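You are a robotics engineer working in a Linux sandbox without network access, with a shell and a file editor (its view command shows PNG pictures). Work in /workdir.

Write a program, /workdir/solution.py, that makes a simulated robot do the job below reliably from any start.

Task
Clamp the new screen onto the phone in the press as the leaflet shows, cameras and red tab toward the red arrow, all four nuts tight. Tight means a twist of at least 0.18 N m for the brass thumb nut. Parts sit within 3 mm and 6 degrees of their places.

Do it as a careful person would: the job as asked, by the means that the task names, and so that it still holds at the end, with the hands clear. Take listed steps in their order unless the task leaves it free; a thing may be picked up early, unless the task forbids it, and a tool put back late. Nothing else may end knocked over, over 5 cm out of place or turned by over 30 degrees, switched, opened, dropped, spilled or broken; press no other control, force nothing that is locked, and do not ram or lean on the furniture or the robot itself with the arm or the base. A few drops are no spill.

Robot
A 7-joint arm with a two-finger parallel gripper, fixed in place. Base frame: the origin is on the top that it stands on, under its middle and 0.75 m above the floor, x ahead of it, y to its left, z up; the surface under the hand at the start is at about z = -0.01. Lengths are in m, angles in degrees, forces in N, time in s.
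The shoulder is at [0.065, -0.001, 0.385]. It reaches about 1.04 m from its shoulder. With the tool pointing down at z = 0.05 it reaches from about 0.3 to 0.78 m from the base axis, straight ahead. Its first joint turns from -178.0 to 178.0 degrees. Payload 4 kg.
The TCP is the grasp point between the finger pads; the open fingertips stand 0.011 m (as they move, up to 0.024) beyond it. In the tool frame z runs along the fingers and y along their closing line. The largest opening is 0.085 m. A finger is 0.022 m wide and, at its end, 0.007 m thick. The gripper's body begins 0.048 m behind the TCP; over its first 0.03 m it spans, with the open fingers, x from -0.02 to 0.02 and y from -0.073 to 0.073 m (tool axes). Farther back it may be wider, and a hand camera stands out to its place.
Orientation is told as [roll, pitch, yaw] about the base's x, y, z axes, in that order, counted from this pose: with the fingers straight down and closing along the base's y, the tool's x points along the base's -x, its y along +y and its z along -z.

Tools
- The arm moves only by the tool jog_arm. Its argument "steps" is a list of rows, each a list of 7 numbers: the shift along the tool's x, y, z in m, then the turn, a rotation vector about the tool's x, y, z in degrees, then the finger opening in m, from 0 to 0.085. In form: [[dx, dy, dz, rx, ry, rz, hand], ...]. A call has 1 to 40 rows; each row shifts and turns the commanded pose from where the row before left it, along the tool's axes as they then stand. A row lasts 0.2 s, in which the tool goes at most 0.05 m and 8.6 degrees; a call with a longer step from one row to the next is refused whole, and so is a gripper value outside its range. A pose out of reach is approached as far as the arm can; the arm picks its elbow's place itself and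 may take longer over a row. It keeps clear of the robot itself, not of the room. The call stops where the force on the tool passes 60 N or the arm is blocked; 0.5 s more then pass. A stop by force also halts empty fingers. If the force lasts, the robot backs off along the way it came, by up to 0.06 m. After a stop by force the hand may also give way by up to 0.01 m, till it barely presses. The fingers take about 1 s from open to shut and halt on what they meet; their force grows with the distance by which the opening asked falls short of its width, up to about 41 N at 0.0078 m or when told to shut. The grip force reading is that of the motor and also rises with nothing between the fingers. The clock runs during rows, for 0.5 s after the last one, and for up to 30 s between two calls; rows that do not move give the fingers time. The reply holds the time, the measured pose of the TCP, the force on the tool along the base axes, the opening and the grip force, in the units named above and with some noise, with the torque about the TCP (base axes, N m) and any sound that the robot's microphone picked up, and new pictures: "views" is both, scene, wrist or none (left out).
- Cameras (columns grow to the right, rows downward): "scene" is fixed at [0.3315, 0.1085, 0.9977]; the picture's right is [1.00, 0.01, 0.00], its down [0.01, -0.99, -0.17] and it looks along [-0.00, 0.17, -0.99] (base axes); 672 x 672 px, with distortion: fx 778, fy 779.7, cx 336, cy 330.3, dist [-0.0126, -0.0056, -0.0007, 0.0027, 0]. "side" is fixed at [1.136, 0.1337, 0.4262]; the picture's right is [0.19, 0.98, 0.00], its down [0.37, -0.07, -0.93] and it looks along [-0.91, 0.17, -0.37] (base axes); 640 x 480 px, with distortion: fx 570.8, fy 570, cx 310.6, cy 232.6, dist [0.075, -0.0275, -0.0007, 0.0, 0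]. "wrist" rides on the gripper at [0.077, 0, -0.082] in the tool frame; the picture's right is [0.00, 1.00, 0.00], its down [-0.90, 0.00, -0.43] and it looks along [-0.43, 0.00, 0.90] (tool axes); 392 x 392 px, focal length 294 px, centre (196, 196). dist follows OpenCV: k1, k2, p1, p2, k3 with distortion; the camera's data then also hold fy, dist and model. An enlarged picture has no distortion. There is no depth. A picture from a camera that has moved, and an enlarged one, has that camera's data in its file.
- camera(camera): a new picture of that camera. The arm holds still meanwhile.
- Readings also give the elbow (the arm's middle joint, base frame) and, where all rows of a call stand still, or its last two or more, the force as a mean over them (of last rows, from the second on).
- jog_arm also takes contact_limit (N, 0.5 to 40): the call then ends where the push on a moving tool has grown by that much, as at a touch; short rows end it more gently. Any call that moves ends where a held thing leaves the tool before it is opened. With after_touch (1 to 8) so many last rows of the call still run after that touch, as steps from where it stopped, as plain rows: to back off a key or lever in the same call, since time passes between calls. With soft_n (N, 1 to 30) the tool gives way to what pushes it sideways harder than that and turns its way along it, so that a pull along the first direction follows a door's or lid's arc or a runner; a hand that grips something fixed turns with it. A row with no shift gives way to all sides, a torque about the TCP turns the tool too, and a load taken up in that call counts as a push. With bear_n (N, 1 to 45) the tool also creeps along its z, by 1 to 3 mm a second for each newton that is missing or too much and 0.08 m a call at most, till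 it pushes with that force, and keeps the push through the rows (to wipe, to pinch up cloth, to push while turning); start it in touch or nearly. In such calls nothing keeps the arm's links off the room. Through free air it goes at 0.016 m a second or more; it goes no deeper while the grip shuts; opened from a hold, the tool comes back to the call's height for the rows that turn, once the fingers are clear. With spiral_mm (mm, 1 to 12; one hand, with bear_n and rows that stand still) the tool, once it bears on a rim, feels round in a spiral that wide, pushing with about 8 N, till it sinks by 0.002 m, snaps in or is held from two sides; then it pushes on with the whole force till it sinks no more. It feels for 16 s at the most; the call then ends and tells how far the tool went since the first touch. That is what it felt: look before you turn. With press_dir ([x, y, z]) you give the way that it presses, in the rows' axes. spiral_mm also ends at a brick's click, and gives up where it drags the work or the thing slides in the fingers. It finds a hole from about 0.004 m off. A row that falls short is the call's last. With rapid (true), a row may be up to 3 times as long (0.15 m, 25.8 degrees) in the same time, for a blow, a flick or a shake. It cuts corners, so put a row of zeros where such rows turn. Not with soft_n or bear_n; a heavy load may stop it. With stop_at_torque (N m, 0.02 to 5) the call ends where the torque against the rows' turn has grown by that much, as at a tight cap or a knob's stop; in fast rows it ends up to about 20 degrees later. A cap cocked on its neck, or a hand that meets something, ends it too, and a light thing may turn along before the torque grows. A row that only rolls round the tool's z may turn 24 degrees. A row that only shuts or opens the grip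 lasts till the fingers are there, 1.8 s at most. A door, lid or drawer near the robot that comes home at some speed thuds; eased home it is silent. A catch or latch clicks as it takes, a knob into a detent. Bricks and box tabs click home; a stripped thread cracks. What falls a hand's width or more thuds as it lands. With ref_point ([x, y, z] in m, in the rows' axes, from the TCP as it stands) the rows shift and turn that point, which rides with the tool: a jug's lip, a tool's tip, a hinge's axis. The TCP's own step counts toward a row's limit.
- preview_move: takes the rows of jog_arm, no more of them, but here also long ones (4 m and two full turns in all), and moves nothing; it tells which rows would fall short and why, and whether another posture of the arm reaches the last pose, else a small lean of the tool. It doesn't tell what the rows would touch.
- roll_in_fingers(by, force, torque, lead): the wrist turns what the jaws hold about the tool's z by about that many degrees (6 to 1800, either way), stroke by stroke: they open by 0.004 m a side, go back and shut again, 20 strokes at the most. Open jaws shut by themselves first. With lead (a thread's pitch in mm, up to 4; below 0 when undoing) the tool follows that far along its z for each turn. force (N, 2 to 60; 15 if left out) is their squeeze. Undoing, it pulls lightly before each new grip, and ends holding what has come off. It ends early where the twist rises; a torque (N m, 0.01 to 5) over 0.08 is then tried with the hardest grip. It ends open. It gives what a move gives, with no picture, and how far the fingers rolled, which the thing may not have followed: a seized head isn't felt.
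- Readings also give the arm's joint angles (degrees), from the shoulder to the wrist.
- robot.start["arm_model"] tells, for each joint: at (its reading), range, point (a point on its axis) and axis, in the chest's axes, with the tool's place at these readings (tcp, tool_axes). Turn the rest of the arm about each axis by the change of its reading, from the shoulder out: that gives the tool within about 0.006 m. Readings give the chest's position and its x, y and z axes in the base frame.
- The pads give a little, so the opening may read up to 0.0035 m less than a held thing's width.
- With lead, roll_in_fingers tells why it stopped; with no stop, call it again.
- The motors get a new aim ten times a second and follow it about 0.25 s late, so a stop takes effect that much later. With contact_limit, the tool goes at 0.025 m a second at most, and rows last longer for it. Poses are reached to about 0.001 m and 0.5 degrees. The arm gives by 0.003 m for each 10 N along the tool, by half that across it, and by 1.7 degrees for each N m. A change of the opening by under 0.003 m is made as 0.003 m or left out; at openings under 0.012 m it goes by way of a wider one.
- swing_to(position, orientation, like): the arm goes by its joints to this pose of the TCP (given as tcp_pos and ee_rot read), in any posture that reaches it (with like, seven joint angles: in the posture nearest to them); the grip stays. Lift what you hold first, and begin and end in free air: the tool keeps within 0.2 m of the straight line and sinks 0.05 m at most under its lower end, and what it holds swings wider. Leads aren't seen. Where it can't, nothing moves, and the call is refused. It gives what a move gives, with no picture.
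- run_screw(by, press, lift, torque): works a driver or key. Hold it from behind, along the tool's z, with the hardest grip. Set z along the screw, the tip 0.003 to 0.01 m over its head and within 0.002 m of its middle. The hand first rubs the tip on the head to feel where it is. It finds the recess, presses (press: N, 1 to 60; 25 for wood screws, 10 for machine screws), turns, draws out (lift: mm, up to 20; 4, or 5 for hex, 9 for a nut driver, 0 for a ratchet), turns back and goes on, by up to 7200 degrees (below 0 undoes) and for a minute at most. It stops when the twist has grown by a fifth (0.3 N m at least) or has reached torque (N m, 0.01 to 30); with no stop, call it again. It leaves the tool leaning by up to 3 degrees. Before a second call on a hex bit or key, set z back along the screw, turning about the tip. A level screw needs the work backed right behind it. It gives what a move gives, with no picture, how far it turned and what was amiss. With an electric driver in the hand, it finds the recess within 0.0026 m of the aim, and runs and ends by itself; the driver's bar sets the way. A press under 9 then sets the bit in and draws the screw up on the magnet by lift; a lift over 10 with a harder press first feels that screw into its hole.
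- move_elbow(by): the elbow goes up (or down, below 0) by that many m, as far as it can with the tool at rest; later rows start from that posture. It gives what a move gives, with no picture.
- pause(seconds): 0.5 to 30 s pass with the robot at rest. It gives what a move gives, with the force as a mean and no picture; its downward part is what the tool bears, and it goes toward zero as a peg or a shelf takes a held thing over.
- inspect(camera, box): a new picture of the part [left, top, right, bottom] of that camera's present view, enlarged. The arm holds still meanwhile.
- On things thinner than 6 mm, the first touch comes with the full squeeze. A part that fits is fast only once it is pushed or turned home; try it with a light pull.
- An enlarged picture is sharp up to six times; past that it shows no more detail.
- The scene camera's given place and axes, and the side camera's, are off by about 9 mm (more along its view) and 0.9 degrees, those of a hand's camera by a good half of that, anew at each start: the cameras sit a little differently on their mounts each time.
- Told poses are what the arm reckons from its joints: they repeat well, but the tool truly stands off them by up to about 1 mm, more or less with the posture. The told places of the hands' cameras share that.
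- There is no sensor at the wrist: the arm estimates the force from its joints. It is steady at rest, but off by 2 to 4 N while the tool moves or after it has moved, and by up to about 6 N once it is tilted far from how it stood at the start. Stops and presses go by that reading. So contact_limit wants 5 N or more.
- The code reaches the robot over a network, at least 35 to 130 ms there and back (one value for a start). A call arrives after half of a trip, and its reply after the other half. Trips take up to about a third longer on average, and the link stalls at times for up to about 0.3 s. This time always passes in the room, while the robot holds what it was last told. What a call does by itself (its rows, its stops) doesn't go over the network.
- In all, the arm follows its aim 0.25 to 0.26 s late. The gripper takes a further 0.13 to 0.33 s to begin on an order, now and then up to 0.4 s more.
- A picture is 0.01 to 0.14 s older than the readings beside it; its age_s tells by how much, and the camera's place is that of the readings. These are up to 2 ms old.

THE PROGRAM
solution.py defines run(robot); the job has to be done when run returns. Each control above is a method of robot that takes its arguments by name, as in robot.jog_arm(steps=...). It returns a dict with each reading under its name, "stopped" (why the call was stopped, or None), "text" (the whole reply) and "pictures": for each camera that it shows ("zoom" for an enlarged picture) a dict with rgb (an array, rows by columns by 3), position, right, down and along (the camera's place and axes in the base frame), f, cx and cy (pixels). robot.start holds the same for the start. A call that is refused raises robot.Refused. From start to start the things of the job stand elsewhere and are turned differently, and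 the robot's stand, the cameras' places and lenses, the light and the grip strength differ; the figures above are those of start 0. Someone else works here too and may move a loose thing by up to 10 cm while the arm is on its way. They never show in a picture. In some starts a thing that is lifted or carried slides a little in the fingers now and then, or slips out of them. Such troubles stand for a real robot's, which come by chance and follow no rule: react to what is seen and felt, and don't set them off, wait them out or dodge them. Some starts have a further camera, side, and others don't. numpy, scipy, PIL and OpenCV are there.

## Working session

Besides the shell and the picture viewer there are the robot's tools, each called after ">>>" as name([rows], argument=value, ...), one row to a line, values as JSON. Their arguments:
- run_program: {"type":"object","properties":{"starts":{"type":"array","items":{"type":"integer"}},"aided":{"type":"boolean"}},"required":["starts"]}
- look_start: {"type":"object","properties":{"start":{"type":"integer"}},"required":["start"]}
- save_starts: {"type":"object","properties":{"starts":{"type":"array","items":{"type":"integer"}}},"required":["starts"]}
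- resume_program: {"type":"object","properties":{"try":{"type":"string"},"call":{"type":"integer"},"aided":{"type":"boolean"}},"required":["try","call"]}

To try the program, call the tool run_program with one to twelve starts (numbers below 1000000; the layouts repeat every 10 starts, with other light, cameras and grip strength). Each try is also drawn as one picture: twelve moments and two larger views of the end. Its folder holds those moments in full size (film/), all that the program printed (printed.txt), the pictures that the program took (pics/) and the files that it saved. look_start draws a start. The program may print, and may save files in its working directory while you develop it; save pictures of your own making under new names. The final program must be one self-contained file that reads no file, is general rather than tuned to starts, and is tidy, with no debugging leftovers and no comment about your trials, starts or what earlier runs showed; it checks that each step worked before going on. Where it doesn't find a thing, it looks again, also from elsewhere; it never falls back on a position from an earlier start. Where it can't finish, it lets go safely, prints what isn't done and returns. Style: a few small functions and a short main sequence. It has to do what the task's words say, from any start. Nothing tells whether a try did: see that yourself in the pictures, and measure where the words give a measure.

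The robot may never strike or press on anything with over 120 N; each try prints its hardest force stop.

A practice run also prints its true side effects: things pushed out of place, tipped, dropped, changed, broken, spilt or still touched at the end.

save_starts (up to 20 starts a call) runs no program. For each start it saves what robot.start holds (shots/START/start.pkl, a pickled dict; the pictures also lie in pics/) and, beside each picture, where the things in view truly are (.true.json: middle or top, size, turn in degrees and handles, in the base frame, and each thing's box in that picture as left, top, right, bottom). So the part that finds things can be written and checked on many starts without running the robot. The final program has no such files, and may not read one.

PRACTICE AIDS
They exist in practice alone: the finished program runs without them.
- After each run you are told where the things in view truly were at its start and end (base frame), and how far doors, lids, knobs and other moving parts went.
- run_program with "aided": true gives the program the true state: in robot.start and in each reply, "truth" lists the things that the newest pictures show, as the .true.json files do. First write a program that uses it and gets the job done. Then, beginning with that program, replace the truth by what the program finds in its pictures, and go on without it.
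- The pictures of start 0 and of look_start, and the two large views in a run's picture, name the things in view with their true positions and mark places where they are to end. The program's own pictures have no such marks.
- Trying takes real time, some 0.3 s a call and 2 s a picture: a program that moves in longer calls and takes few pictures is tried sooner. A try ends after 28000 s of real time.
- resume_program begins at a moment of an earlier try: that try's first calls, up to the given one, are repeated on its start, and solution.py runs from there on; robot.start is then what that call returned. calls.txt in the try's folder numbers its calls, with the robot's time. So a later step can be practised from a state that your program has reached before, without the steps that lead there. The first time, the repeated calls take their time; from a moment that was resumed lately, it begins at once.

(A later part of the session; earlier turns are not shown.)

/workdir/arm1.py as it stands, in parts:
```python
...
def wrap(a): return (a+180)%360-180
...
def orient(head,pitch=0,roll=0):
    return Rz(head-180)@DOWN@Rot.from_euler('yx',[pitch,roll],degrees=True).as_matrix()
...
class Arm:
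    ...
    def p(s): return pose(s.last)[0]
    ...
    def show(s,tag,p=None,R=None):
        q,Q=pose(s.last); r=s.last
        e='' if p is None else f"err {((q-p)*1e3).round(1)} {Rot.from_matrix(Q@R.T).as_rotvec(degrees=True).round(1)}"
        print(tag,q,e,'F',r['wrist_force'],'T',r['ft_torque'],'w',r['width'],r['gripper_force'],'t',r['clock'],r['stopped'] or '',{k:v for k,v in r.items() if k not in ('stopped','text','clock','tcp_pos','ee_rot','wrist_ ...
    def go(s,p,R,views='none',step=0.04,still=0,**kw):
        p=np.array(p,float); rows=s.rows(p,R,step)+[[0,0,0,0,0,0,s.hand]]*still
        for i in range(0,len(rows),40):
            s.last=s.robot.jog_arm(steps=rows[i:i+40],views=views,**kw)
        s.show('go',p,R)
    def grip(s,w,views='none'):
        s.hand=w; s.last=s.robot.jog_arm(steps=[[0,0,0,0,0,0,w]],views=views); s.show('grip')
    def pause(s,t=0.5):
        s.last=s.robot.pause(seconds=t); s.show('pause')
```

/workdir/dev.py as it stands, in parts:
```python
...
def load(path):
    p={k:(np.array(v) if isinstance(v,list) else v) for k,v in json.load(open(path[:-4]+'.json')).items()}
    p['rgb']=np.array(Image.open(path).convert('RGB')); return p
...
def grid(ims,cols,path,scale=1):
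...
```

>>> resume_program(try="runs/005_start0", call=122, aided=true)

```text
start 0: the program ran to its end; ended at 582 s after 31 calls; force stops 0; side effects: none; picture: runs/007_start0/film.png
truly, at the start (base frame, m): black rubber cushion middle [0.134, 0.414, 0.003], turned -1.0 degrees; screenless phone middle [0.132, 0.322, 0.004], turned -1.0 degrees; new screen middle [0.13, 0.234, 0.002], turned -1.0 degrees; orange silicone pad middle [0.58, 0.198, 0.003], turned 9.0 degrees; pressure plate middle [0.566, 0.285, 0.005], turned 9.0 degrees; red clamp bar middle [0.553, 0.364, 0.005], turned 9.0 degrees; red clamp bar middle [0.545, 0.418, 0.005], turned 9.0 degrees; brass thumb nut middle [0.263, 0.461, -0.002], turned 42.0 degrees; brass thumb nut middle [0.419, 0.463, -0.002], turned -123.0 degrees; brass thumb nut middle [0.359, 0.181, -0.002], turned -174.0 degrees; brass thumb nut middle [0.318, 0.24, -0.002], turned -26.0 degrees; grey phone mat middle [0.132, 0.324, -0.005], turned -1.0 degrees; screen press leaflet middle [0.327, 0.619, 0.123], turned 2.0 degrees
truly, at the end (base frame, m): black rubber cushion middle [0.345, 0.35, 0.008], turned 0.0 degrees; screenless phone middle [0.345, 0.35, 0.014], turned 0.0 degrees; new screen middle [0.345, 0.35, 0.019], turned 0.0 degrees; orange silicone pad middle [0.345, 0.35, 0.023], turned 0.0 degrees; pressure plate middle [0.345, 0.35, 0.031], turned 0.0 degrees; red clamp bar middle [0.383, 0.35, 0.041], turned 89.0 degrees; red clamp bar middle [0.306, 0.35, 0.041], turned 90.0 degrees; brass thumb nut middle [0.263, 0.461, -0.002], turned 42.0 degrees; brass thumb nut middle [0.383, 0.398, 0.054], turned 138.0 degrees; brass thumb nut middle [0.359, 0.181, -0.002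], turned -174.0 degrees; brass thumb nut middle [0.383, 0.302, 0.054], turned -23.0 degrees; screen press leaflet middle [0.327, 0.619, 0.123], turned 2.0 degrees; grey press parts mat middle [0.563, 0.301, -0.005], turned 9.0 degrees; grey phone mat middle [0.132, 0.324, -0.005], turned -1.0 degrees; wall charger middle [0.747, 0.342, 0.001], turned 0.0 degrees; return label middle [0.75, 0.434, 0.043], turned 0.0 degrees
4194 0.4627 0.0177]  F [1.4, -0.2, -0.3] T [0.0, 0.08, 0.08] w 0.0252 40.4 t 371.7  {'mean force': [1.42, -0.24, -0.38]}
go [0.4197 0.463  0.1006] err [0.7 0.  0.6] [-0.   0.2  0.1] F [0.4, 1.1, -1.7] T [-0.35, 0.23, -0.09] w 0.0252 41.0 t 373.3  
go [0.3827 0.3991 0.0991] err [ 0.4  0.7 -0.9] [ 0.3 -0.2 -0.3] F [0.4, 0.4, -1.7] T [-0.25, -0.07, 0.0] w 0.0252 40.6 t 375.0  
go [0.3813 0.3982 0.0903] err [-1.  -0.2  0.3] [-0.2 -0.2  0.2] F [0.0, 0.9, -1.4] T [-0.32, 0.05, -0.07] w 0.0252 41.1 t 377.1  {'mean force': [0.05, 0.92, -1.45]}
go [0.3824 0.3981 0.0903] err [ 0.1 -0.3  0.3] [-0.2  0.3  0.2] F [0.2, 0.5, -1.5] T [-0.33, 0.02, -0.08] w 0.0252 41.2 t 378.5  {'mean force': [0.19, 0.52, -1.47]}
go [0.3829 0.398  0.0798] err [ 0.6 -0.4 19.8] [-0.2  0.2  0.1] F [-0.2, 0.7, -0.5] T [-0.2, -0.11, 0.01] w 0.0252 40.8 t 380.7 stopped in row 8: the force on the tool changed by as much as was asked; the commanded pose now lies on the row's line, as far along as the tool got {'stopped in row 8': "the force on the tool changed by as much as was asked; the commanded pose now lies on the row's line, as far along as the tool got"}
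pause [0.3829 0.398  0.0798]  F [-0.3, 0.7, -0.7] T [-0.18, -0.12, 0.01] w 0.0252 40.5 t 381.8  {'mean force': [-0.22, 0.78, -0.64]}
roll [0.3827 0.398  0.0781]  F [1.5, 0.4, -0.7] T [-0.14, 0.09, 0.05] w 0.0381 0.0 t 447.2  {'mean force': [1.49, 0.41, -0.76], 'fingers rolled': 960.0, 'strokes': 6}
[74.7, 57.8, 40.3, 94.3, -48.5, 46.6, -163.0] [-0.1, -0.3, 29.7] ['chest axes: [[1.0, 0.0, 0.0], [0.0, 1.0, 0.0], [0.0, 0.0, 1.0]]', 'fingers rolled: 960.0', 'strokes: 6']
roll [0.3823 0.3983 0.0772]  F [1.1, 0.1, -0.5] T [-0.15, 0.2, -0.11] w 0.036 0.0 t 507.5  {'mean force': [1.14, 0.01, -0.47], 'fingers rolled': 720.0, 'strokes': 5}
[76.0, 58.6, 42.0, 94.0, -49.2, 47.5, -163.3] [-0.8, -0.3, 29.4] ['chest axes: [[1.0, 0.0, 0.0], [0.0, 1.0, 0.0], [0.0, 0.0, 1.0]]', 'fingers rolled: 720.0', 'strokes: 5']
roll [0.3824 0.3981 0.0748]  F [0.9, 0.9, -0.2] T [-0.22, 0.07, 0.05] w 0.0363 0.0 t 581.4 the twist at the wrist rose to the torque asked for {'mean force': [1.1, 0.89, -0.16], 'fingers rolled': 529.0, 'strokes': 7}
[52.0, 52.2, 0.8, 93.1, 0.9, 34.6, -31.2] [0.9, 0.7, -158.9] ['fingers rolled: 529.0', 'strokes: 7', 'stopped: the twist at the wrist rose to the torque asked for']
[([0.383, 0.35, 0.041], 89.0, 0), ([0.306, 0.35, 0.041], 90.0, 0), ([0.383, 0.398, 0.054], 138.0, 0), ([0.383, 0.302, 0.054], -23.0, 0), ([0.75, 0.434, 0.043], 0.0, 0)]
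```

```bash
cd /workdir; cut -c1-400 runs/007_start0/printed.txt | head -90; tail -3 runs/007_start0/calls.txt
```

```text
go [0.3053 0.3496 0.1201] err [ 0.  -0.2  0.1] [0. 0. 0.] F [1.2, 1.6, -1.6] T [-0.57, 0.26, -0.12] w 0.042 0.1 t 175.9  {'mean force': [1.3, 1.57, -1.63]}
go [0.3172 0.2401 0.1199] err [-0.8  0.1 -0.1] [ 0.3 -0.1  0.2] F [-0.1, 1.2, -0.7] T [-0.35, -0.14, -0.08] w 0.042 0.1 t 177.0  
go [0.319  0.2403 0.0492] err [ 1.   0.3 -0.8] [-0.1  0.1 -0.3] F [0.8, 1.7, -0.6] T [-0.56, 0.03, 0.02] w 0.042 0.1 t 178.0  
go [0.3172 0.2398 0.0182] err [-0.8 -0.2  0.2] [-0.1  0.1  0.2] F [1.1, 1.6, 0.4] T [-0.45, 0.1, -0.08] w 0.042 0.0 t 179.8  
grip [0.3173 0.2399 0.0185]  F [1.3, 1.6, 0.4] T [-0.46, 0.13, -0.1] w 0.024 40.7 t 181.2  {'mean force': [1.21, 1.59, 0.35]}
go [0.3185 0.2404 0.101 ] err [0.5 0.4 1. ] [ 0.1 -0.  -0.3] F [0.6, 0.7, -1.4] T [-0.17, 0.11, -0.03] w 0.024 40.4 t 182.7  
go [0.3817 0.3014 0.0985] err [-0.8 -1.  -1.5] [-0.4 -0.   0.2] F [-0.1, 0.7, -2.0] T [-0.37, 0.02, -0.01] w 0.024 40.5 t 183.9  
go [0.3822 0.3033 0.09  ] err [-0.3  0.9  0. ] [ 0.2 -0.1  0.2] F [0.2, 0.3, -0.5] T [-0.26, 0.1, 0.06] w 0.024 40.6 t 185.2  {'mean force': [0.22, 0.47, -0.67]}
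go [0.3833 0.3022 0.0902] err [ 0.8 -0.2  0.2] [ 0.2 -0.1 -0.3] F [-0.3, 0.9, -0.8] T [-0.3, 0.04, 0.0] w 0.024 40.7 t 186.6  {'mean force': [-0.23, 0.99, -0.7]}
go [0.3826 0.3015 0.0809] err [ 0.1 -0.9 20.9] [ 0.1 -0.1 -0.3] F [0.4, 0.7, 0.0] T [-0.29, 0.06, -0.05] w 0.024 40.7 t 188.5 stopped in row 7: the force on the tool changed by as much as was asked; the commanded pose now lies on the row's line, as far along as the tool got {'stopped in row 7': "the force on the tool changed by as much as was asked; the commanded pose now lies on the row's line, a
pause [0.3826 0.3015 0.0809]  F [0.3, 0.8, -0.2] T [-0.29, 0.04, -0.05] w 0.024 41.2 t 189.5  {'mean force': [0.46, 0.78, -0.17]}
roll [0.3822 0.3019 0.0782]  F [0.5, 0.6, 0.0] T [-0.37, 0.17, 0.04] w 0.036 0.0 t 254.8  {'mean force': [0.4, 0.58, -0.05], 'fingers rolled': 980.0, 'strokes': 6}
[71.9, 54.5, 44.4, 109.7, -59.0, 41.3, -161.4] [0.1, -0.8, 10.1] ['chest axes: [[1.0, 0.0, 0.0], [0.0, 1.0, 0.0], [0.0, 0.0, 1.0]]', 'fingers rolled: 980.0', 'strokes: 6']
roll [0.3823 0.3022 0.0762]  F [0.7, -0.3, 0.0] T [-0.12, 0.19, -0.08] w 0.036 0.0 t 315.4  {'mean force': [0.84, -0.29, -0.05], 'fingers rolled': 720.0, 'strokes': 5}
[72.2, 54.6, 43.7, 109.6, -57.9, 40.1, -163.3] [-0.7, -1.2, 9.8] ['chest axes: [[1.0, 0.0, 0.0], [0.0, 1.0, 0.0], [0.0, 0.0, 1.0]]', 'fingers rolled: 720.0', 'strokes: 5']
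roll [0.3829 0.3038 0.0747]  F [1.2, 0.1, 0.2] T [-0.12, 0.13, -0.07] w 0.036 0.0 t 360.7  {'mean force': [0.56, -0.54, 0.41], 'fingers rolled': 460.0, 'strokes': 4}
[62.2, 49.8, 26.9, 108.7, -39.5, 30.2, -98.9] [-1.4, 0.8, 89.8] ['chest axes: [[1.0, 0.0, 0.0], [0.0, 1.0, 0.0], [0.0, 0.0, 1.0]]', 'fingers rolled: 460.0', 'strokes: 4']
[([0.383, 0.351, 0.043], 90.0, 3), ([0.306, 0.35, 0.042], 90.0, 0), ([0.383, 0.302, 0.054], -23.0, 0)]
go [0.3817 0.3029 0.1206] err [-1.2 -0.9  0.6] [ 0.3 -0.2  0. ] F [0.0, -0.3, -1.3] T [-0.14, -0.02, -0.11] w 0.042 0.1 t 361.7  
go [0.4203 0.4634 0.1197] err [ 1.3  0.4 -0.3] [-0.   0.1 -0. ] F [2.0, 1.5, -1.3] T [-0.55, 0.04, -0.1] w 0.042 0.0 t 366.9  
go [0.4184 0.4628 0.0498] err [-0.6 -0.2 -0.2] [ 0.   0.2 -0.2] F [0.9, 0.4, -2.4] T [-0.2, 0.13, -0.08] w 0.042 0.2 t 368.0  
go [0.4195 0.463  0.0178] err [ 0.5  0.  -0.2] [-0.1 -0.3 -0.2] F [1.5, 0.0, -0.3] T [0.02, 0.12, 0.09] w 0.042 0.1 t 369.8  
grip [0.4194 0.4627 0.0177]  F [1.4, -0.2, -0.3] T [0.0, 0.08, 0.08] w 0.0252 40.4 t 371.7  {'mean force': [1.42, -0.24, -0.38]}
go [0.4197 0.463  0.1006] err [0.7 0.  0.6] [-0.   0.2  0.1] F [0.4, 1.1, -1.7] T [-0.35, 0.23, -0.09] w 0.0252 41.0 t 373.3  
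go [0.3827 0.3991 0.0991] err [ 0.4  0.7 -0.9] [ 0.3 -0.2 -0.3] F [0.4, 0.4, -1.7] T [-0.25, -0.07, 0.0] w 0.0252 40.6 t 375.0  
go [0.3813 0.3982 0.0903] err [-1.  -0.2  0.3] [-0.2 -0.2  0.2] F [0.0, 0.9, -1.4] T [-0.32, 0.05, -0.07] w 0.0252 41.1 t 377.1  {'mean force': [0.05, 0.92, -1.45]}
go [0.3824 0.3981 0.0903] err [ 0.1 -0.3  0.3] [-0.2  0.3  0.2] F [0.2, 0.5, -1.5] T [-0.33, 0.02, -0.08] w 0.0252 41.2 t 378.5  {'mean force': [0.19, 0.52, -1.47]}
go [0.3829 0.398  0.0798] err [ 0.6 -0.4 19.8] [-0.2  0.2  0.1] F [-0.2, 0.7, -0.5] T [-0.2, -0.11, 0.01] w 0.0252 40.8 t 380.7 stopped in row 8: the force on the tool changed by as much as was asked; the commanded pose now lies on the row's line, as far along as the tool got {'stopped in row 8': "the force on the tool changed by as much as was asked; the commanded pose now lies on the row's line,
pause [0.3829 0.398  0.0798]  F [-0.3, 0.7, -0.7] T [-0.18, -0.12, 0.01] w 0.0252 40.5 t 381.8  {'mean force': [-0.22, 0.78, -0.64]}
roll [0.3827 0.398  0.0781]  F [1.5, 0.4, -0.7] T [-0.14, 0.09, 0.05] w 0.0381 0.0 t 447.2  {'mean force': [1.49, 0.41, -0.76], 'fingers rolled': 960.0, 'strokes': 6}
[74.7, 57.8, 40.3, 94.3, -48.5, 46.6, -163.0] [-0.1, -0.3, 29.7] ['chest axes: [[1.0, 0.0, 0.0], [0.0, 1.0, 0.0], [0.0, 0.0, 1.0]]', 'fingers rolled: 960.0', 'strokes: 6']
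roll [0.3823 0.3983 0.0772]  F [1.1, 0.1, -0.5] T [-0.15, 0.2, -0.11] w 0.036 0.0 t 507.5  {'mean force': [1.14, 0.01, -0.47], 'fingers rolled': 720.0, 'strokes': 5}
[76.0, 58.6, 42.0, 94.0, -49.2, 47.5, -163.3] [-0.8, -0.3, 29.4] ['chest axes: [[1.0, 0.0, 0.0], [0.0, 1.0, 0.0], [0.0, 0.0, 1.0]]', 'fingers rolled: 720.0', 'strokes: 5']
roll [0.3824 0.3981 0.0748]  F [0.9, 0.9, -0.2] T [-0.22, 0.07, 0.05] w 0.0363 0.0 t 581.4 the twist at the wrist rose to the torque asked for {'mean force': [1.1, 0.89, -0.16], 'fingers rolled': 529.0, 'strokes': 7}
[52.0, 52.2, 0.8, 93.1, 0.9, 34.6, -31.2] [0.9, 0.7, -158.9] ['fingers rolled: 529.0', 'strokes: 7', 'stopped: the twist at the wrist rose to the torque asked for']
[([0.383, 0.35, 0.041], 89.0, 0), ([0.306, 0.35, 0.041], 90.0, 0), ([0.383, 0.398, 0.054], 138.0, 0), ([0.383, 0.302, 0.054], -23.0, 0), ([0.75, 0.434, 0.043], 0.0, 0)]
151 581.4 s roll_in_fingers
152 581.5 s camera
153 581.5 s inspect
```

```bash
cd /workdir; cat arm1.py - > solution.py <<'EOF'
up=lambda p,z: np.array([p[0],p[1],z])
def state(robot):
    print('   TRUE',[ (t['name'][-5:],t['centre'],t['yaw'],t['tilt']) for t in robot.camera(camera='side')['truth'] if t['centre'][2]>0.03 and t['centre'][2]<0.08 and t['centre'][0]<0.5])
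def probe(a,robot,w,n=14,d=1.5):
    a.grip(w); out=[]; y0=a.last['ee_rot'][2]
    for i in range(n):
        a.last=robot.jog_arm(steps=[[0,0,0,0,0,d,w]],views='none'); out.append((round(wrap(y0-a.last['ee_rot'][2]),1),a.last['ft_torque'][2]))
    print('probe',w,out)
def run(robot):
    a=Arm(robot); a.hand=0.04; a.pause()
    state(robot)
    probe(a,robot,0.04,6)
    probe(a,robot,0.0)
    a.grip(0.04); state(robot)
    q=a.p.copy(); q2=np.array([0.3825,0.3023,q[2]])
    a.go(up(q,0.11),orient(90)); a.go(up(q2,0.11),orient(90)); a.go(q2,orient(90),contact_limit=8)
    probe(a,robot,0.04,6)
    probe(a,robot,0.0)
    a.grip(0.04); state(robot)
    for tq in (0.3,0.4,0.5,0.7,1.0):
        a.last=robot.roll_in_fingers(by=360,lead=1.0,torque=tq); a.show(f'roll {tq}'); state(robot)
EOF
```

```text
(no output)
```

>>> resume_program(try="runs/007_start0", call=151, aided=true)

```text
start 0: the program ran to its end; ended at 768 s after 63 calls; force stops 0; side effects: none; picture: runs/008_start0/film.png
truly, at the start (base frame, m): black rubber cushion middle [0.134, 0.414, 0.003], turned -1.0 degrees; screenless phone middle [0.132, 0.322, 0.004], turned -1.0 degrees; new screen middle [0.13, 0.234, 0.002], turned -1.0 degrees; orange silicone pad middle [0.58, 0.198, 0.003], turned 9.0 degrees; pressure plate middle [0.566, 0.285, 0.005], turned 9.0 degrees; red clamp bar middle [0.553, 0.364, 0.005], turned 9.0 degrees; red clamp bar middle [0.545, 0.418, 0.005], turned 9.0 degrees; brass thumb nut middle [0.263, 0.461, -0.002], turned 42.0 degrees; brass thumb nut middle [0.419, 0.463, -0.002], turned -123.0 degrees; brass thumb nut middle [0.359, 0.181, -0.002], turned -174.0 degrees; brass thumb nut middle [0.318, 0.24, -0.002], turned -26.0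 degrees; grey phone mat middle [0.132, 0.324, -0.005], turned -1.0 degrees; screen press leaflet middle [0.327, 0.619, 0.123], turned 2.0 degrees
truly, at the end (base frame, m): black rubber cushion middle [0.345, 0.35, 0.008], turned 0.0 degrees; screenless phone middle [0.345, 0.35, 0.014], turned 0.0 degrees; new screen middle [0.345, 0.35, 0.019], turned 0.0 degrees; orange silicone pad middle [0.345, 0.35, 0.023], turned 0.0 degrees; pressure plate middle [0.345, 0.35, 0.031], turned 0.0 degrees; red clamp bar middle [0.383, 0.35, 0.041], turned 89.0 degrees; red clamp bar middle [0.306, 0.35, 0.041], turned 90.0 degrees; brass thumb nut middle [0.263, 0.461, -0.002], turned 42.0 degrees; brass thumb nut middle [0.383, 0.398, 0.054], turned 138.0 degrees; brass thumb nut middle [0.359, 0.181, -0.002], turned -174.0 degrees; brass thumb nut middle [0.383, 0.302, 0.054], turned 126.0 degrees; grey press parts mat middle [0.563, 0.301, -0.005], turned 9.0 degrees; grey phone mat middle [0.132, 0.324, -0.005], turned -1.0 degrees; screen press leaflet middle [0.327, 0.619, 0.123], turned 2.0 degrees; wall charger middle [0.747, 0.342, 0.001], turned 0.0 degrees; sleeved phone middle [0.748, 0.228, -0.001], turned 90.0 degrees
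24 0.0748]  F [1.5, 0.2, -0.6] T [-0.17, 0.01, 0.23] w 0.0396 0.1 t 627.3  {'mean force': [1.56, 0.27, -0.44]}
   TRUE [('plate', [0.345, 0.35, 0.031], 0.0, 0), ('p bar', [0.383, 0.35, 0.041], 89.0, 0), ('p bar', [0.306, 0.35, 0.041], 90.0, 0), ('b nut', [0.383, 0.398, 0.054], 138.0, 0), ('b nut', [0.383, 0.302, 0.054], -46.0, 0)]
roll 0.3 [0.3826 0.3028 0.0737]  F [0.4, 0.0, 0.1] T [-0.22, -0.01, 0.13] w 0.0372 0.1 t 649.3 the twist at the wrist rose to the torque asked for {'mean force': [0.33, -0.13, 0.22], 'fingers rolled': 184.0, 'strokes': 3}
   TRUE [('plate', [0.345, 0.35, 0.031], 0.0, 0), ('p bar', [0.383, 0.35, 0.041], 89.0, 0), ('p bar', [0.306, 0.35, 0.041], 90.0, 0), ('b nut', [0.383, 0.398, 0.054], 138.0, 0), ('b nut', [0.383, 0.302, 0.054], 127.0, 0)]
roll 0.4 [0.3823 0.303  0.0736]  F [1.0, 0.9, 0.3] T [-0.37, 0.02, -0.03] w 0.0363 0.0 t 661.7 the twist at the wrist rose to the torque asked for {'mean force': [1.0, 0.8, 0.32], 'fingers rolled': 1.0, 'strokes': 2}
   TRUE [('plate', [0.345, 0.35, 0.031], 0.0, 0), ('p bar', [0.383, 0.35, 0.041], 89.0, 0), ('p bar', [0.306, 0.35, 0.041], 90.0, 0), ('b nut', [0.383, 0.398, 0.054], 138.0, 0), ('b nut', [0.383, 0.302, 0.054], 126.0, 0)]
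roll 0.5 [0.3823 0.302  0.074 ]  F [0.1, -1.4, -1.1] T [0.08, -0.02, 0.02] w 0.0363 0.0 t 687.6 the twist at the wrist rose to the torque asked for {'mean force': [0.05, -1.51, -1.23], 'fingers rolled': 90.0, 'strokes': 4}
   TRUE [('plate', [0.345, 0.35, 0.031], 0.0, 0), ('p bar', [0.383, 0.35, 0.041], 89.0, 0), ('p bar', [0.306, 0.35, 0.041], 90.0, 0), ('b nut', [0.383, 0.398, 0.054], 138.0, 0), ('b nut', [0.383, 0.302, 0.054], 126.0, 0)]
roll 0.7 [0.3822 0.3024 0.0738]  F [1.0, 0.1, -0.8] T [-0.18, 0.3, -0.12] w 0.0369 0.1 t 729.6 the twist at the wrist rose to the torque asked for {'mean force': [0.95, 0.13, -0.88], 'fingers rolled': 230.0, 'strokes': 5}
   TRUE [('plate', [0.345, 0.35, 0.031], 0.0, 0), ('p bar', [0.383, 0.35, 0.041], 89.0, 0), ('p bar', [0.306, 0.35, 0.041], 90.0, 0), ('b nut', [0.383, 0.398, 0.054], 138.0, 0), ('b nut', [0.383, 0.302, 0.054], 126.0, 0)]
roll 1.0 [0.383  0.3024 0.0741]  F [1.5, -0.1, -0.3] T [-0.34, 0.12, 0.02] w 0.0384 0.0 t 767.6  {'mean force': [1.06, -0.12, -0.41], 'fingers rolled': 360.0, 'strokes': 4}
   TRUE [('plate', [0.345, 0.35, 0.031], 0.0, 0), ('p bar', [0.383, 0.35, 0.041], 89.0, 0), ('p bar', [0.306, 0.35, 0.041], 90.0, 0), ('b nut', [0.383, 0.398, 0.054], 138.0, 0), ('b nut', [0.383, 0.302, 0.054], 126.0, 0)]
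```

```bash
cd /workdir; d=$(ls -d runs/* | tail -1); echo $d; cut -c1-420 $d/printed.txt | head -60
```

```text
runs/008_start0
pause [0.3825 0.3982 0.0747]  F [1.1, 0.9, -0.3] T [-0.22, 0.08, 0.06] w 0.0363 0.1 t 582.5  {'mean force': [1.0, 0.91, -0.2]}
   TRUE [('plate', [0.345, 0.35, 0.031], 0.0, 0), ('p bar', [0.383, 0.35, 0.041], 89.0, 0), ('p bar', [0.306, 0.35, 0.041], 90.0, 0), ('b nut', [0.383, 0.398, 0.054], 138.0, 0), ('b nut', [0.383, 0.302, 0.054], -23.0, 0)]
grip [0.3825 0.3982 0.0747]  F [1.1, 0.9, -0.2] T [-0.22, 0.08, 0.05] w 0.0405 0.1 t 583.8  {'mean force': [1.0, 0.89, -0.2]}
probe 0.04 [(1.9, 0.11), (3.1, 0.07), (4.7, 0.06), (6.1, 0.15), (7.6, 0.1), (9.3, 0.07)]
grip [0.3826 0.3983 0.0754]  F [0.3, 0.5, 2.3] T [-0.29, -0.04, 0.06] w 0.0255 41.4 t 589.9  {'mean force': [0.39, 0.87, 0.95]}
probe 0.0 [(0.7, 0.53), (1.9, 0.52), (3.7, 0.4), (5.1, 0.39), (6.8, 0.31), (8.5, 0.31), (10.0, 0.3), (11.3, 0.24), (12.9, 0.19), (14.5, 0.09), (16.2, 0.13), (17.9, 0.01), (19.2, -0.03), (20.6, -0.04)]
grip [0.3822 0.3983 0.0752]  F [1.1, 1.8, -1.6] T [-0.46, 0.26, -0.12] w 0.0405 0.1 t 601.9  {'mean force': [1.02, 1.46, -1.15]}
   TRUE [('plate', [0.345, 0.35, 0.031], 0.0, 0), ('p bar', [0.383, 0.35, 0.041], 89.0, 0), ('p bar', [0.306, 0.35, 0.041], 90.0, 0), ('b nut', [0.383, 0.398, 0.054], 138.0, 0), ('b nut', [0.383, 0.302, 0.054], -23.0, 0)]
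go [0.3816 0.3978 0.1097] err [-0.6 -0.5 -0.3] [ 0.5 -0.3  0.3] F [1.7, 0.1, -1.2] T [-0.14, 0.26, -0.05] w 0.0405 0.0 t 605.2  
go [0.3821 0.3023 0.1109] err [-0.4  0.   0.9] [-0.1  0.1 -0.2] F [1.5, 1.5, -0.7] T [-0.42, 0.28, 0.09] w 0.0405 0.2 t 606.4  
go [0.383  0.303  0.0744] err [ 0.5  0.7 -0.8] [-0.3  0.2  0.3] F [-0.1, -0.3, 0.5] T [-0.11, -0.18, -0.05] w 0.0405 0.0 t 608.4  
grip [0.3831 0.3029 0.0747]  F [0.1, -0.4, 0.6] T [-0.09, -0.16, -0.05] w 0.0405 0.0 t 609.2  {'mean force': [0.06, -0.3, 0.48]}
probe 0.04 [(1.3, -0.05), (3.2, -0.12), (4.5, -0.02), (6.0, 0.05), (7.5, 0.14), (9.2, 0.08)]
grip [0.3826 0.3027 0.0751]  F [-0.2, 0.2, 0.5] T [-0.28, -0.29, 0.17] w 0.0252 40.2 t 615.3  {'mean force': [-0.2, 0.4, 0.21]}
probe 0.0 [(1.4, 0.27), (2.8, 0.09), (4.1, 0.31), (5.8, 0.26), (7.3, 0.22), (8.8, 0.33), (10.1, 0.27), (11.7, 0.23), (13.2, 0.14), (14.7, 0.31), (16.2, 0.32), (17.6, 0.23), (19.0, 0.34), (20.7, 0.44)]
grip [0.3825 0.3024 0.0748]  F [1.5, 0.2, -0.6] T [-0.17, 0.01, 0.23] w 0.0396 0.1 t 627.3  {'mean force': [1.56, 0.27, -0.44]}
   TRUE [('plate', [0.345, 0.35, 0.031], 0.0, 0), ('p bar', [0.383, 0.35, 0.041], 89.0, 0), ('p bar', [0.306, 0.35, 0.041], 90.0, 0), ('b nut', [0.383, 0.398, 0.054], 138.0, 0), ('b nut', [0.383, 0.302, 0.054], -46.0, 0)]
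roll 0.3 [0.3826 0.3028 0.0737]  F [0.4, 0.0, 0.1] T [-0.22, -0.01, 0.13] w 0.0372 0.1 t 649.3 the twist at the wrist rose to the torque asked for {'mean force': [0.33, -0.13, 0.22], 'fingers rolled': 184.0, 'strokes': 3}
   TRUE [('plate', [0.345, 0.35, 0.031], 0.0, 0), ('p bar', [0.383, 0.35, 0.041], 89.0, 0), ('p bar', [0.306, 0.35, 0.041], 90.0, 0), ('b nut', [0.383, 0.398, 0.054], 138.0, 0), ('b nut', [0.383, 0.302, 0.054], 127.0, 0)]
roll 0.4 [0.3823 0.303  0.0736]  F [1.0, 0.9, 0.3] T [-0.37, 0.02, -0.03] w 0.0363 0.0 t 661.7 the twist at the wrist rose to the torque asked for {'mean force': [1.0, 0.8, 0.32], 'fingers rolled': 1.0, 'strokes': 2}
   TRUE [('plate', [0.345, 0.35, 0.031], 0.0, 0), ('p bar', [0.383, 0.35, 0.041], 89.0, 0), ('p bar', [0.306, 0.35, 0.041], 90.0, 0), ('b nut', [0.383, 0.398, 0.054], 138.0, 0), ('b nut', [0.383, 0.302, 0.054], 126.0, 0)]
roll 0.5 [0.3823 0.302  0.074 ]  F [0.1, -1.4, -1.1] T [0.08, -0.02, 0.02] w 0.0363 0.0 t 687.6 the twist at the wrist rose to the torque asked for {'mean force': [0.05, -1.51, -1.23], 'fingers rolled': 90.0, 'strokes': 4}
   TRUE [('plate', [0.345, 0.35, 0.031], 0.0, 0), ('p bar', [0.383, 0.35, 0.041], 89.0, 0), ('p bar', [0.306, 0.35, 0.041], 90.0, 0), ('b nut', [0.383, 0.398, 0.054], 138.0, 0), ('b nut', [0.383, 0.302, 0.054], 126.0, 0)]
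roll 0.7 [0.3822 0.3024 0.0738]  F [1.0, 0.1, -0.8] T [-0.18, 0.3, -0.12] w 0.0369 0.1 t 729.6 the twist at the wrist rose to the torque asked for {'mean force': [0.95, 0.13, -0.88], 'fingers rolled': 230.0, 'strokes': 5}
   TRUE [('plate', [0.345, 0.35, 0.031], 0.0, 0), ('p bar', [0.383, 0.35, 0.041], 89.0, 0), ('p bar', [0.306, 0.35, 0.041], 90.0, 0), ('b nut', [0.383, 0.398, 0.054], 138.0, 0), ('b nut', [0.383, 0.302, 0.054], 126.0, 0)]
roll 1.0 [0.383  0.3024 0.0741]  F [1.5, -0.1, -0.3] T [-0.34, 0.12, 0.02] w 0.0384 0.0 t 767.6  {'mean force': [1.06, -0.12, -0.41], 'fingers rolled': 360.0, 'strokes': 4}
   TRUE [('plate', [0.345, 0.35, 0.031], 0.0, 0), ('p bar', [0.383, 0.35, 0.041], 89.0, 0), ('p bar', [0.306, 0.35, 0.041], 90.0, 0), ('b nut', [0.383, 0.398, 0.054], 138.0, 0), ('b nut', [0.383, 0.302, 0.054], 126.0, 0)]
```

```bash
cd /workdir; mkdir -p src; cat > src/a_geometry.py <<'EOF'
"""Clamp a new screen onto a phone in the screen press.

Poses are 4 x 4 matrices in the base frame. A thing's frame has its origin in the middle of
its top face, z up and x along its length; the press's x points away from its red arrow.
"""
from dataclasses import dataclass

import cv2
import numpy as np
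from scipy.optimize import least_squares
from scipy.spatial.transform import Rotation

MM = 0.001
inv = np.linalg.inv


class Trouble(Exception):
    """A step could not be done."""


# ---------------------------------------------------------------- poses

def frame(x=0.0, y=0.0, z=0.0, yaw=0.0, pitch=0.0, roll=0.0):
    pose = np.eye(4)
    pose[:3, :3] = Rotation.from_euler("xyz", [roll, pitch, yaw], degrees=True).as_matrix()
    pose[:3, 3] = x, y, z
    return pose


DOWNWARD = frame(roll=180)      # the tool over a thing, with the hand camera on its +x side


def carry(pose, points):
    return np.asarray(points) @ pose[:3, :3].T + pose[:3, 3]


def wrap(angle):
    return (angle + 180) % 360 - 180


def yaw_of(pose):
    return np.degrees(np.arctan2(pose[1, 0], pose[0, 0]))


def tilt_of(pose):
    return np.degrees(np.arccos(min(1.0, abs(pose[2, 2]))))


def apart(a, b):
    """Level distance between two poses."""
    return np.hypot(*(a[:2, 3] - b[:2, 3]))


def at_height(pose, z):
    moved = pose.copy()
    moved[2, 3] = z
    return moved


def raised(pose, by):
    return at_height(pose, pose[2, 3] + by)


def levelled(pose):
    return frame(*pose[:3, 3], yaw_of(pose))
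EOF
cat > src/b_models.py <<'EOF'


# ---------------------------------------------------------------- shapes of the things

def line(start, end, z=0.0, walled=True, spacing=2.5):
    """Edge points (x, y, z in m, outward normal, has a side wall) from corners given in mm."""
    start, end = np.array(start, float), np.array(end, float)
    length = np.hypot(*(end - start))
    dx, dy = (end - start) / length
    count = max(2, round(length / spacing))
    return np.array([[*(start + (end - start) * (k + 0.5) / count) * MM, z * MM, dy, -dx, walled]
                     for k in range(count)])


def arc(x, y, radius, count, z=0.0, span=360, walled=False):
    angles = np.radians((np.arange(count) + 0.5) * span / count)
    return np.array([[(x + radius * c) * MM, (y + radius * s) * MM, z * MM, c, s, walled]
                     for c, s in zip(np.cos(angles), np.sin(angles))])


def mirrored(*edges):
    """A whole outline from its quarter."""
    quarter = np.vstack(edges)
    return np.vstack([quarter * [sx, sy, 1, sx, sy, 1] for sx in (1, -1) for sy in (1, -1)])


PRESS_EDGES = np.vstack([
    mirrored(line((87.8, 0), (87.8, 57), -1, spacing=5), line((83, 61.8), (0, 61.8), -1, spacing=5),
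             line((67.5, 17), (67.5, 33), 25.6), line((66, 34.5), (50, 34.5), 25.6),
             arc(81, 55, 4, 8, z=1.5, walled=True)),
    line((-72, -10), (-72, 10), walled=False), line((-73, 10.8), (-85, 0.8), walled=False),
    line((-85, -0.8), (-73, -10.8), walled=False)])
SLAB_EDGES = mirrored(line((62, 0), (62, 22)), arc(55, 22, 7, 6, span=90, walled=True),
                      line((55, 29), (0, 29)))
BAR_EDGES = mirrored(line((59, 0), (59, 8), spacing=1.5), line((58, 9), (0, 9)),
                     arc(48, 0, 4, 10, span=180))
NUT_EDGES = np.vstack([arc(0, 0, 12.8, 48), arc(0, 0, 3, 16)])
EOF
cat > src/c_vision.py <<'EOF'


# ---------------------------------------------------------------- pictures

class View:
    """A picture with its camera's pose, corrected by the error of the camera's mount."""

    def __init__(self, picture, mount=np.eye(4)):
        self.told = np.eye(4)
        self.told[:3] = np.column_stack([picture[k] for k in ("right", "down", "along", "position")])
        self.pose = self.told @ mount
        self.lens = np.array([[picture["f"], 0, picture["cx"]],
                              [0, picture.get("fy", picture["f"]), picture["cy"]], [0, 0, 1.0]])
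        self.rgb = np.asarray(picture["rgb"], np.float32)
        if picture.get("dist") is not None:
            self.rgb = cv2.undistort(self.rgb, self.lens, np.asarray(picture["dist"], float))

    def project(self, points):
        rays = carry(inv(self.pose), points) @ self.lens.T
        return rays[..., :2] / np.maximum(rays[..., 2:], 1e-6)

    def sample(self, pixels):
        """Colours at a 2-D array of pixels; NaN outside the picture."""
        return cv2.remap(self.rgb, pixels.astype(np.float32), None, cv2.INTER_LINEAR,
                         borderValue=(np.nan,) * 3)

    def plan(self, pose, half_x, half_y, step):
        """The plane of a pose as seen from straight above, and the places of its cells."""
        x, y = np.meshgrid(np.arange(-half_x, half_x + step / 2, step),
                           np.arange(-half_y, half_y + step / 2, step))
        places = carry(pose, np.dstack([x, y, np.zeros_like(x)]))
        return self.sample(self.project(places)), places


def is_red(rgb):
    return rgb[..., 0] > 1.9 * np.maximum(rgb[..., 1], rgb[..., 2]) + 10


def spot_press(view, height):
    """Rough pose of the press: a blue plate of the right size with a red arrow at one end."""
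    step = 2 * MM
    rgb, places = view.plan(frame(*view.pose[:2, 3], height), 0.75, 0.75, step)
    blueness = (rgb[..., 2] - rgb[..., 0]) / (rgb[..., 2] + rgb[..., 0] + 10)
    best, best_error = None, 0.3
    for threshold in (0.08, 0.15, 0.22):
        blue = cv2.morphologyEx(np.uint8(blueness > threshold), cv2.MORPH_OPEN, np.ones((2, 2)))
        for contour in cv2.findContours(blue, cv2.RETR_EXTERNAL, cv2.CHAIN_APPROX_SIMPLE)[0]:
            middle, sides, angle = cv2.minAreaRect(contour)
            length, width = max(sides) * step, min(sides) * step
            if not 0.14 < length < 0.22 or cv2.contourArea(contour) < 0.75 * sides[0] * sides[1]:
                continue
            scale = length / 0.176
            error = abs(scale - 1) + 2 * abs(width / scale / 0.124 - 1)
            centre = places[0, 0] + step * np.array([*middle, 0])
            centre = view.pose[:3, 3] + (centre - view.pose[:3, 3]) / scale
            for end in (0, 180):
                pose = frame(*centre, angle + end + 90 * (sides[0] < sides[1]))
                arrow = view.plan(pose @ frame(x=-0.077), 0.012, 0.014, MM)[0]
                if error < best_error and is_red(arrow).mean() > 0.04:
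                    best, best_error = pose, error
    return best


def find_edges(view, pose, edges, reach):
    """Look across each visible model edge, within reach (m), for the sharpest change of colour.

    Returns the model points, the picture's normals there, the pixels found and their contrast.
    """
    points = carry(pose, edges[:, :3])
    outward = edges[:, 3:5] @ pose[:3, :2].T
    facing = np.sum((view.pose[:3, 3] - points) * outward, axis=1) > 2 * MM
    pixels = view.project(points)
    along = view.project(points + MM * np.cross(pose[:3, 2], outward)) - pixels
    normals = along[:, ::-1] * [1, -1] / np.linalg.norm(along, axis=1, keepdims=True)
    span = max(3.0, reach * view.lens[0, 0] / np.linalg.norm(view.pose[:3, 3] - pose[:3, 3]))
    offsets = np.arange(-span - 1, span + 1.25, 0.5)
    across = pixels[:, None] + offsets[:, None] * normals[:, None]
    profile = np.mean([view.sample(across + k * along[:, None]) for k in (-0.6, 0, 0.6)], axis=0)
    contrast = np.linalg.norm(profile[:, 3:] - profile[:, :-3], axis=2)
    offsets = (offsets[3:] + offsets[:-3]) / 2
    use = np.isfinite(contrast).all(axis=1) & ~(facing & (edges[:, 5] > 0))
    contrast = contrast[use]
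    peak = 1 + np.argmax((contrast * np.exp(-(offsets / span) ** 2))[:, 1:-1], axis=1)
    before, top, after = (contrast[np.arange(len(peak)), peak + k] for k in (-1, 0, 1))
    shift = offsets[peak] + 0.5 * np.clip((after - before) / (4 * top - 2 * before - 2 * after + 1e-6), -1, 1)
    return edges[use, :3], normals[use], pixels[use] + shift[:, None] * normals[use], top


def nudged(pose, change):
    """A pose shifted (mm) and turned (degrees: yaw, pitch, roll) in its own frame."""
    return pose @ frame(*np.multiply(change[:3], MM), *change[3:])


def fit_outline(view, pose, edges, give, reaches=(4, 3, 2, 1.2, 0.8)):
    """Fit an outline to a picture; give says how far each of nudged's six values may stray.

    Returns the pose and the share of the visible outline that lies on an edge in the picture.
    """
    change, share = np.zeros(6), 0.0
    for reach in reaches:
        points, normals, found, contrast = find_edges(view, nudged(pose, change), edges, reach * MM)
        if len(points) < len(edges) / 4:
            return pose, 0.0
        pixel = np.linalg.norm(view.pose[:3, 3] - pose[:3, 3]) / view.lens[0, 0] / MM
        weight = np.minimum(contrast / 20, 1)

        def misses(change):
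            seen = view.project(carry(nudged(pose, change), points))
            return np.sum((seen - found) * normals, axis=1) * pixel

        def residuals(change):
            off = misses(change) / (reach / 3)
            return np.r_[weight * off / (1 + off ** 2) ** 0.4, change / give]

        change = least_squares(residuals, change, max_nfev=20).x
        share = np.mean((np.abs(misses(change)) < max(0.45, 0.6 * pixel)) & (contrast > 8))
    return nudged(pose, change), share
EOF
cat > t_press.py <<'EOF'
from dev import *
import time, glob
exec(''.join(open(f).read() for f in sorted(glob.glob('src/[abc]_*.py'))))
np.set_printoptions(suppress=True,precision=4,linewidth=150)
for i in range(20):
    s=start(i); out=[]
    for c in ('scene','wrist'):
        t=time.time(); p=spot_press(View(s['pictures'][c]),0.01)
        out.append(None if p is None else (p[:3,3].round(3),round(yaw_of(p),1)))
    print(i,s['pictures']['scene'].get('model'),out,round(time.time()-t,2))
for f in sorted(glob.glob('runs/003_start0/pics/*.png'))[3:]:
    v=View(load(f)); p=spot_press(v,0.01)
    if p is None: print(f,None); continue
    t=time.time();q,share=fit_outline(v,p,PRESS_EDGES,np.array([5,5,10,3,1,1]))
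    print(f[-13:],p[:3,3],round(yaw_of(p),1),q[:3,3],round(yaw_of(q),2),round(tilt_of(q),2),round(share,2),round(time.time()-t,2))
EOF
python3 t_press.py
```

```text
0 radial [(array([ 0.355,  0.342, -0.001]), np.float64(-0.0)), None] 0.04
1 radial [None, (array([ 0.424, -0.275,  0.018]), np.float64(-45.0))] 0.04
2 radial [(array([ 0.353,  0.339, -0.001]), np.float64(-0.0)), None] 0.04
3 radial [(array([ 0.426, -0.278,  0.007]), np.float64(-45.0)), (array([ 0.423, -0.279,  0.018]), np.float64(-45.0))] 0.04
4 radial [(array([ 0.324,  0.351, -0.001]), np.float64(-0.0)), None] 0.04
5 radial [(array([ 0.415, -0.258,  0.014]), np.float64(-45.0)), None] 0.04
6 radial [(array([0.343, 0.339, 0.021]), np.float64(-0.0)), (array([0.344, 0.353, 0.001]), np.float64(-0.0))] 0.03
7 radial [(array([0.347, 0.363, 0.01 ]), np.float64(-0.0)), None] 0.03
8 radial [(array([ 0.419, -0.284,  0.012]), np.float64(-44.2)), None] 0.04
9 radial [(array([ 0.438, -0.28 , -0.002]), np.float64(-45.0)), None] 0.04
10 radial [(array([0.358, 0.356, 0.007]), np.float64(0.9)), (array([0.336, 0.357, 0.01 ]), np.float64(-0.0))] 0.03
11 radial [(array([ 0.423, -0.264,  0.023]), np.float64(-45.5)), None] 0.03
12 radial [(array([0.371, 0.337, 0.01 ]), np.float64(1.4)), None] 0.03
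13 radial [(array([ 0.416, -0.287,  0.019]), np.float64(-45.5)), None] 0.03
14 radial [(array([0.346, 0.348, 0.01 ]), np.float64(0.0)), None] 0.04
15 radial [(array([ 0.429, -0.286,  0.014]), np.float64(-45.0)), None] 0.03
16 radial [(array([0.341, 0.341, 0.01 ]), np.float64(-0.0)), None] 0.04
17 radial [None, None] 0.03
18 radial [(array([ 0.422, -0.259,  0.022]), np.float64(-45.0)), (array([ 0.419, -0.275,  0.025]), np.float64(-45.0))] 0.04
19 radial [(array([ 0.422, -0.275,  0.023]), np.float64(-45.0)), (array([ 0.421, -0.278,  0.009]), np.float64(-45.0))] 0.03
004_wrist.png [0.338  0.3483 0.0007] -0.0 [0.3389 0.3457 0.0065] 0.95 1.01 0.7 0.05
/005_zoom.png [0.3381 0.3474 0.0026] 1.2 [0.3386 0.3455 0.0064] 0.95 0.96 0.7 0.04
009_wrist.png [ 0.3499  0.3429 -0.0011] 1.0 [0.3489 0.3417 0.0025] 0.57 2.29 0.63 0.06
/010_zoom.png [0.3505 0.3427 0.0007] 1.1 [0.3494 0.3412 0.0015] 0.82 1.97 0.67 0.05
014_wrist.png [ 0.3377  0.3597 -0.0004] 1.1 [0.3362 0.355  0.0029] 1.07 1.94 0.64 0.04
/015_zoom.png [ 0.3375  0.3605 -0.0001] 1.0 [0.3361 0.3552 0.0029] 1.07 2.14 0.6 0.04
019_wrist.png [0.3554 0.3549 0.0003] 0.9 [0.3529 0.3526 0.0056] 0.93 0.61 0.61 0.05
/020_zoom.png [0.3555 0.3551 0.0008] 0.9 [0.353  0.3528 0.0056] 0.95 0.73 0.6 0.06
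024_wrist.png [ 0.338   0.3473 -0.0003] 1.1 [0.3365 0.3445 0.003 ] 0.93 1.66 0.64 0.06
/025_zoom.png [0.3382 0.3471 0.0011] -0.0 [0.3364 0.3452 0.0033] 0.94 0.44 0.61 0.06
028_wrist.png [ 0.3391  0.3479 -0.0028] 1.2 [0.3381 0.3462 0.0003] 1.38 1.96 0.53 0.06
/029_zoom.png [ 0.339   0.3475 -0.0018] 1.1 [0.3381 0.3457 0.0009] 1.47 2.35 0.51 0.07
033_wrist.png [ 0.3375  0.3541 -0.0021] 1.3 [ 0.3344  0.3487 -0.0011] 0.39 2.04 0.7 0.06
/034_zoom.png [ 0.3374  0.354  -0.0022] 1.2 [0.3365 0.3467 0.0018] 0.69 1.84 0.74 0.05
037_wrist.png [0.338  0.344  0.0029] 1.3 [0.3371 0.3451 0.0053] 1.07 0.64 0.73 0.05
/038_zoom.png [0.3383 0.3431 0.0045] 1.1 [0.337  0.3447 0.0053] 1.01 0.67 0.73 0.04
042_wrist.png [0.3389 0.3484 0.005 ] -0.0 [0.339  0.3456 0.0078] 0.7 0.84 0.73 0.06
/043_zoom.png [0.3389 0.3476 0.0064] 0.8 [0.3385 0.3451 0.0075] 0.73 1.77 0.68 0.06
```

```bash
cd /workdir; cat > t_model.py <<'EOF'
from dev import *
import glob
exec(''.join(open(f).read() for f in sorted(glob.glob('src/[abc]_*.py'))))
np.set_printoptions(suppress=True,precision=2,linewidth=150)
pics=[load(f) for f in sorted(glob.glob('runs/004_start0/pics/*zoom.png'))+sorted(glob.glob('runs/003_start0/pics/*zoom.png'))]
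def model(m):
    px,py,pz,gx,gy,gz,sx,sy,sr,sz,tb,tw,tt=m
    f=lambda t:(-(tb+(tt-tb)*t),tw*(1-t))
    g=lambda t:(f(t)[0],-f(t)[1])
    def L(a,b,z,n,w=True):
        return line(a,b,z,walled=w,spacing=np.hypot(a[0]-b[0],a[1]-b[1])/n)
    return [mirrored(L((px,0),(px,57),pz,11)),mirrored(L((83,py),(0,py),pz,16)),mirrored(L((gx,17),(gx,33),gz,6)),mirrored(L((66,gy),(50,gy),gz,6)),
      mirrored(arc(sx,sy,sr,12,z=sz,walled=True)),L((-tb,-10),(-tb,10),0,8,False),L(f(.08),f(.92),0,6,False),L(g(.92),g(.08),0,6,False)]
x=np.array([-6.85,-3.55,-9,-0.52,-0.24,-0.96,344.14,350.25,5.7,0.17, 87.8,61.8,-1,67.5,34.5,25.6,81,55,4,1.5,72,11.7,86])
def mount(x):
    M=np.eye(4);M[:3,:3]=Rotation.from_rotvec(x[3:6],degrees=True).inv().as_matrix();M[:3,3]=x[:3]*MM;return M
V=[View(p) for p in pics]
for reach in (2,1.5,1,0.7,0.7):
    obs=[]
    E=np.vstack(model(x[10:])); grp=np.concatenate([[k]*len(e) for k,e in enumerate(model(x[10:]))])
    for v in V:
        v.pose=v.told@mount(x)
        pts,n,fo,c=find_edges(v,frame(*x[6:9]*MM,x[9]),E,reach*MM)
        idx=[np.argmin(np.linalg.norm(E[:,:3]-p,axis=1)) for p in pts]
        obs.append((np.array(idx),n,fo,c))
    def res(y,raw=False):
        x=y[:23]; E=np.vstack(model(x[10:]));P=carry(frame(*x[6:9]*MM,x[9]),E[:,:3]);out=[]
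        sh=y[23:].reshape(-1,3)
        for k,(v,(idx,n,fo,c)) in enumerate(zip(V,obs)):
            v.pose=v.told@mount(x); g=k//4 if k<24 else k-18
            out.append(np.sum((v.project(P[idx]+sh[g]*MM)-fo)*n,1)*0.25/v.lens[0,0]/MM*np.minimum(c/20,1))
        if raw: return np.concatenate(out)
        return np.r_[np.concatenate(out),y[23:]*0.3]
    s=least_squares(res,np.r_[x,np.zeros(45)],loss='soft_l1',f_scale=0.1);x=s.x[:23]
    print(reach,x[:10],x[10:])
print(s.x[23:].reshape(-1,3))
r=res(s.x,True);G=np.concatenate([grp[o[0]] for o in obs])
for k in range(8):print(k,(G==k).sum(),np.median(np.abs(r[G==k])).round(3),np.mean(np.abs(r[G==k])<0.3).round(2))
ims=[]
for k in (0,1,5,6,9,17,20,21):
    v=V[k];im=cv2.resize(v.rgb.astype(np.uint8),None,fx=1.25,fy=1.25)
    for p in v.project(carry(frame(*x[6:9]*MM,x[9]),E[obs[k][0],:3])): cv2.circle(im,tuple(np.round((p+.5)*1.25-.5).astype(int)),1,(0,255,0),-1)
    ims.append(im)
grid(ims,4,'v/a.png')
EOF
python3 t_model.py
```

```text
2 [ -6.49  -3.02 -11.29  -0.56  -0.19  -1.06 344.12 350.41   6.61   0.06] [89.75 63.67 -1.64 67.55 34.51 25.89 81.14 55.09  3.9   2.16 71.89 12.29 86.18]
1.5 [ -6.46  -3.11 -11.09  -0.55  -0.18  -1.08 344.11 350.42   6.61   0.05] [89.7  63.65 -1.68 67.51 34.49 25.84 81.   55.    3.96  2.29 71.84 12.29 86.11]
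1 [ -6.48  -3.1  -11.13  -0.55  -0.19  -1.07 344.11 350.41   6.61   0.06] [89.72 63.66 -1.67 67.52 34.5  25.85 81.02 55.01  3.96  2.29 71.85 12.28 86.13]
0.7 [ -6.48  -3.1  -11.13  -0.55  -0.19  -1.07 344.11 350.41   6.61   0.06] [89.71 63.66 -1.67 67.52 34.5  25.84 81.01 55.01  3.96  2.3  71.85 12.29 86.12]
0.7 [ -6.48  -3.1  -11.13  -0.55  -0.19  -1.07 344.11 350.41   6.62   0.06] [89.71 63.66 -1.67 67.52 34.5  25.84 81.02 55.01  3.96  2.3  71.85 12.29 86.12]
[[-0.09 -0.26 -0.08]
 [ 0.05 -0.08 -0.22]
 [ 0.13  0.03  0.04]
 [-0.23 -0.11  0.2 ]
 [-0.14 -0.23  0.16]
 [ 0.01 -0.33  0.15]
 [ 0.17 -0.06 -0.06]
 [-0.12  0.14 -0.43]
 [-0.09  0.14  0.08]
 [-0.06 -0.14  0.01]
 [ 0.3   0.07 -0.12]
 [-0.06  0.22 -0.16]
 [-0.1   0.56  0.09]
 [ 0.46 -0.01  0.11]
 [-0.    0.2   0.06]]
0 581 0.047 0.95
1 701 0.048 0.96
2 273 0.029 1.0
3 276 0.04 1.0
4 378 0.052 0.91
5 158 0.062 0.99
6 104 0.052 0.99
7 125 0.032 0.96
```

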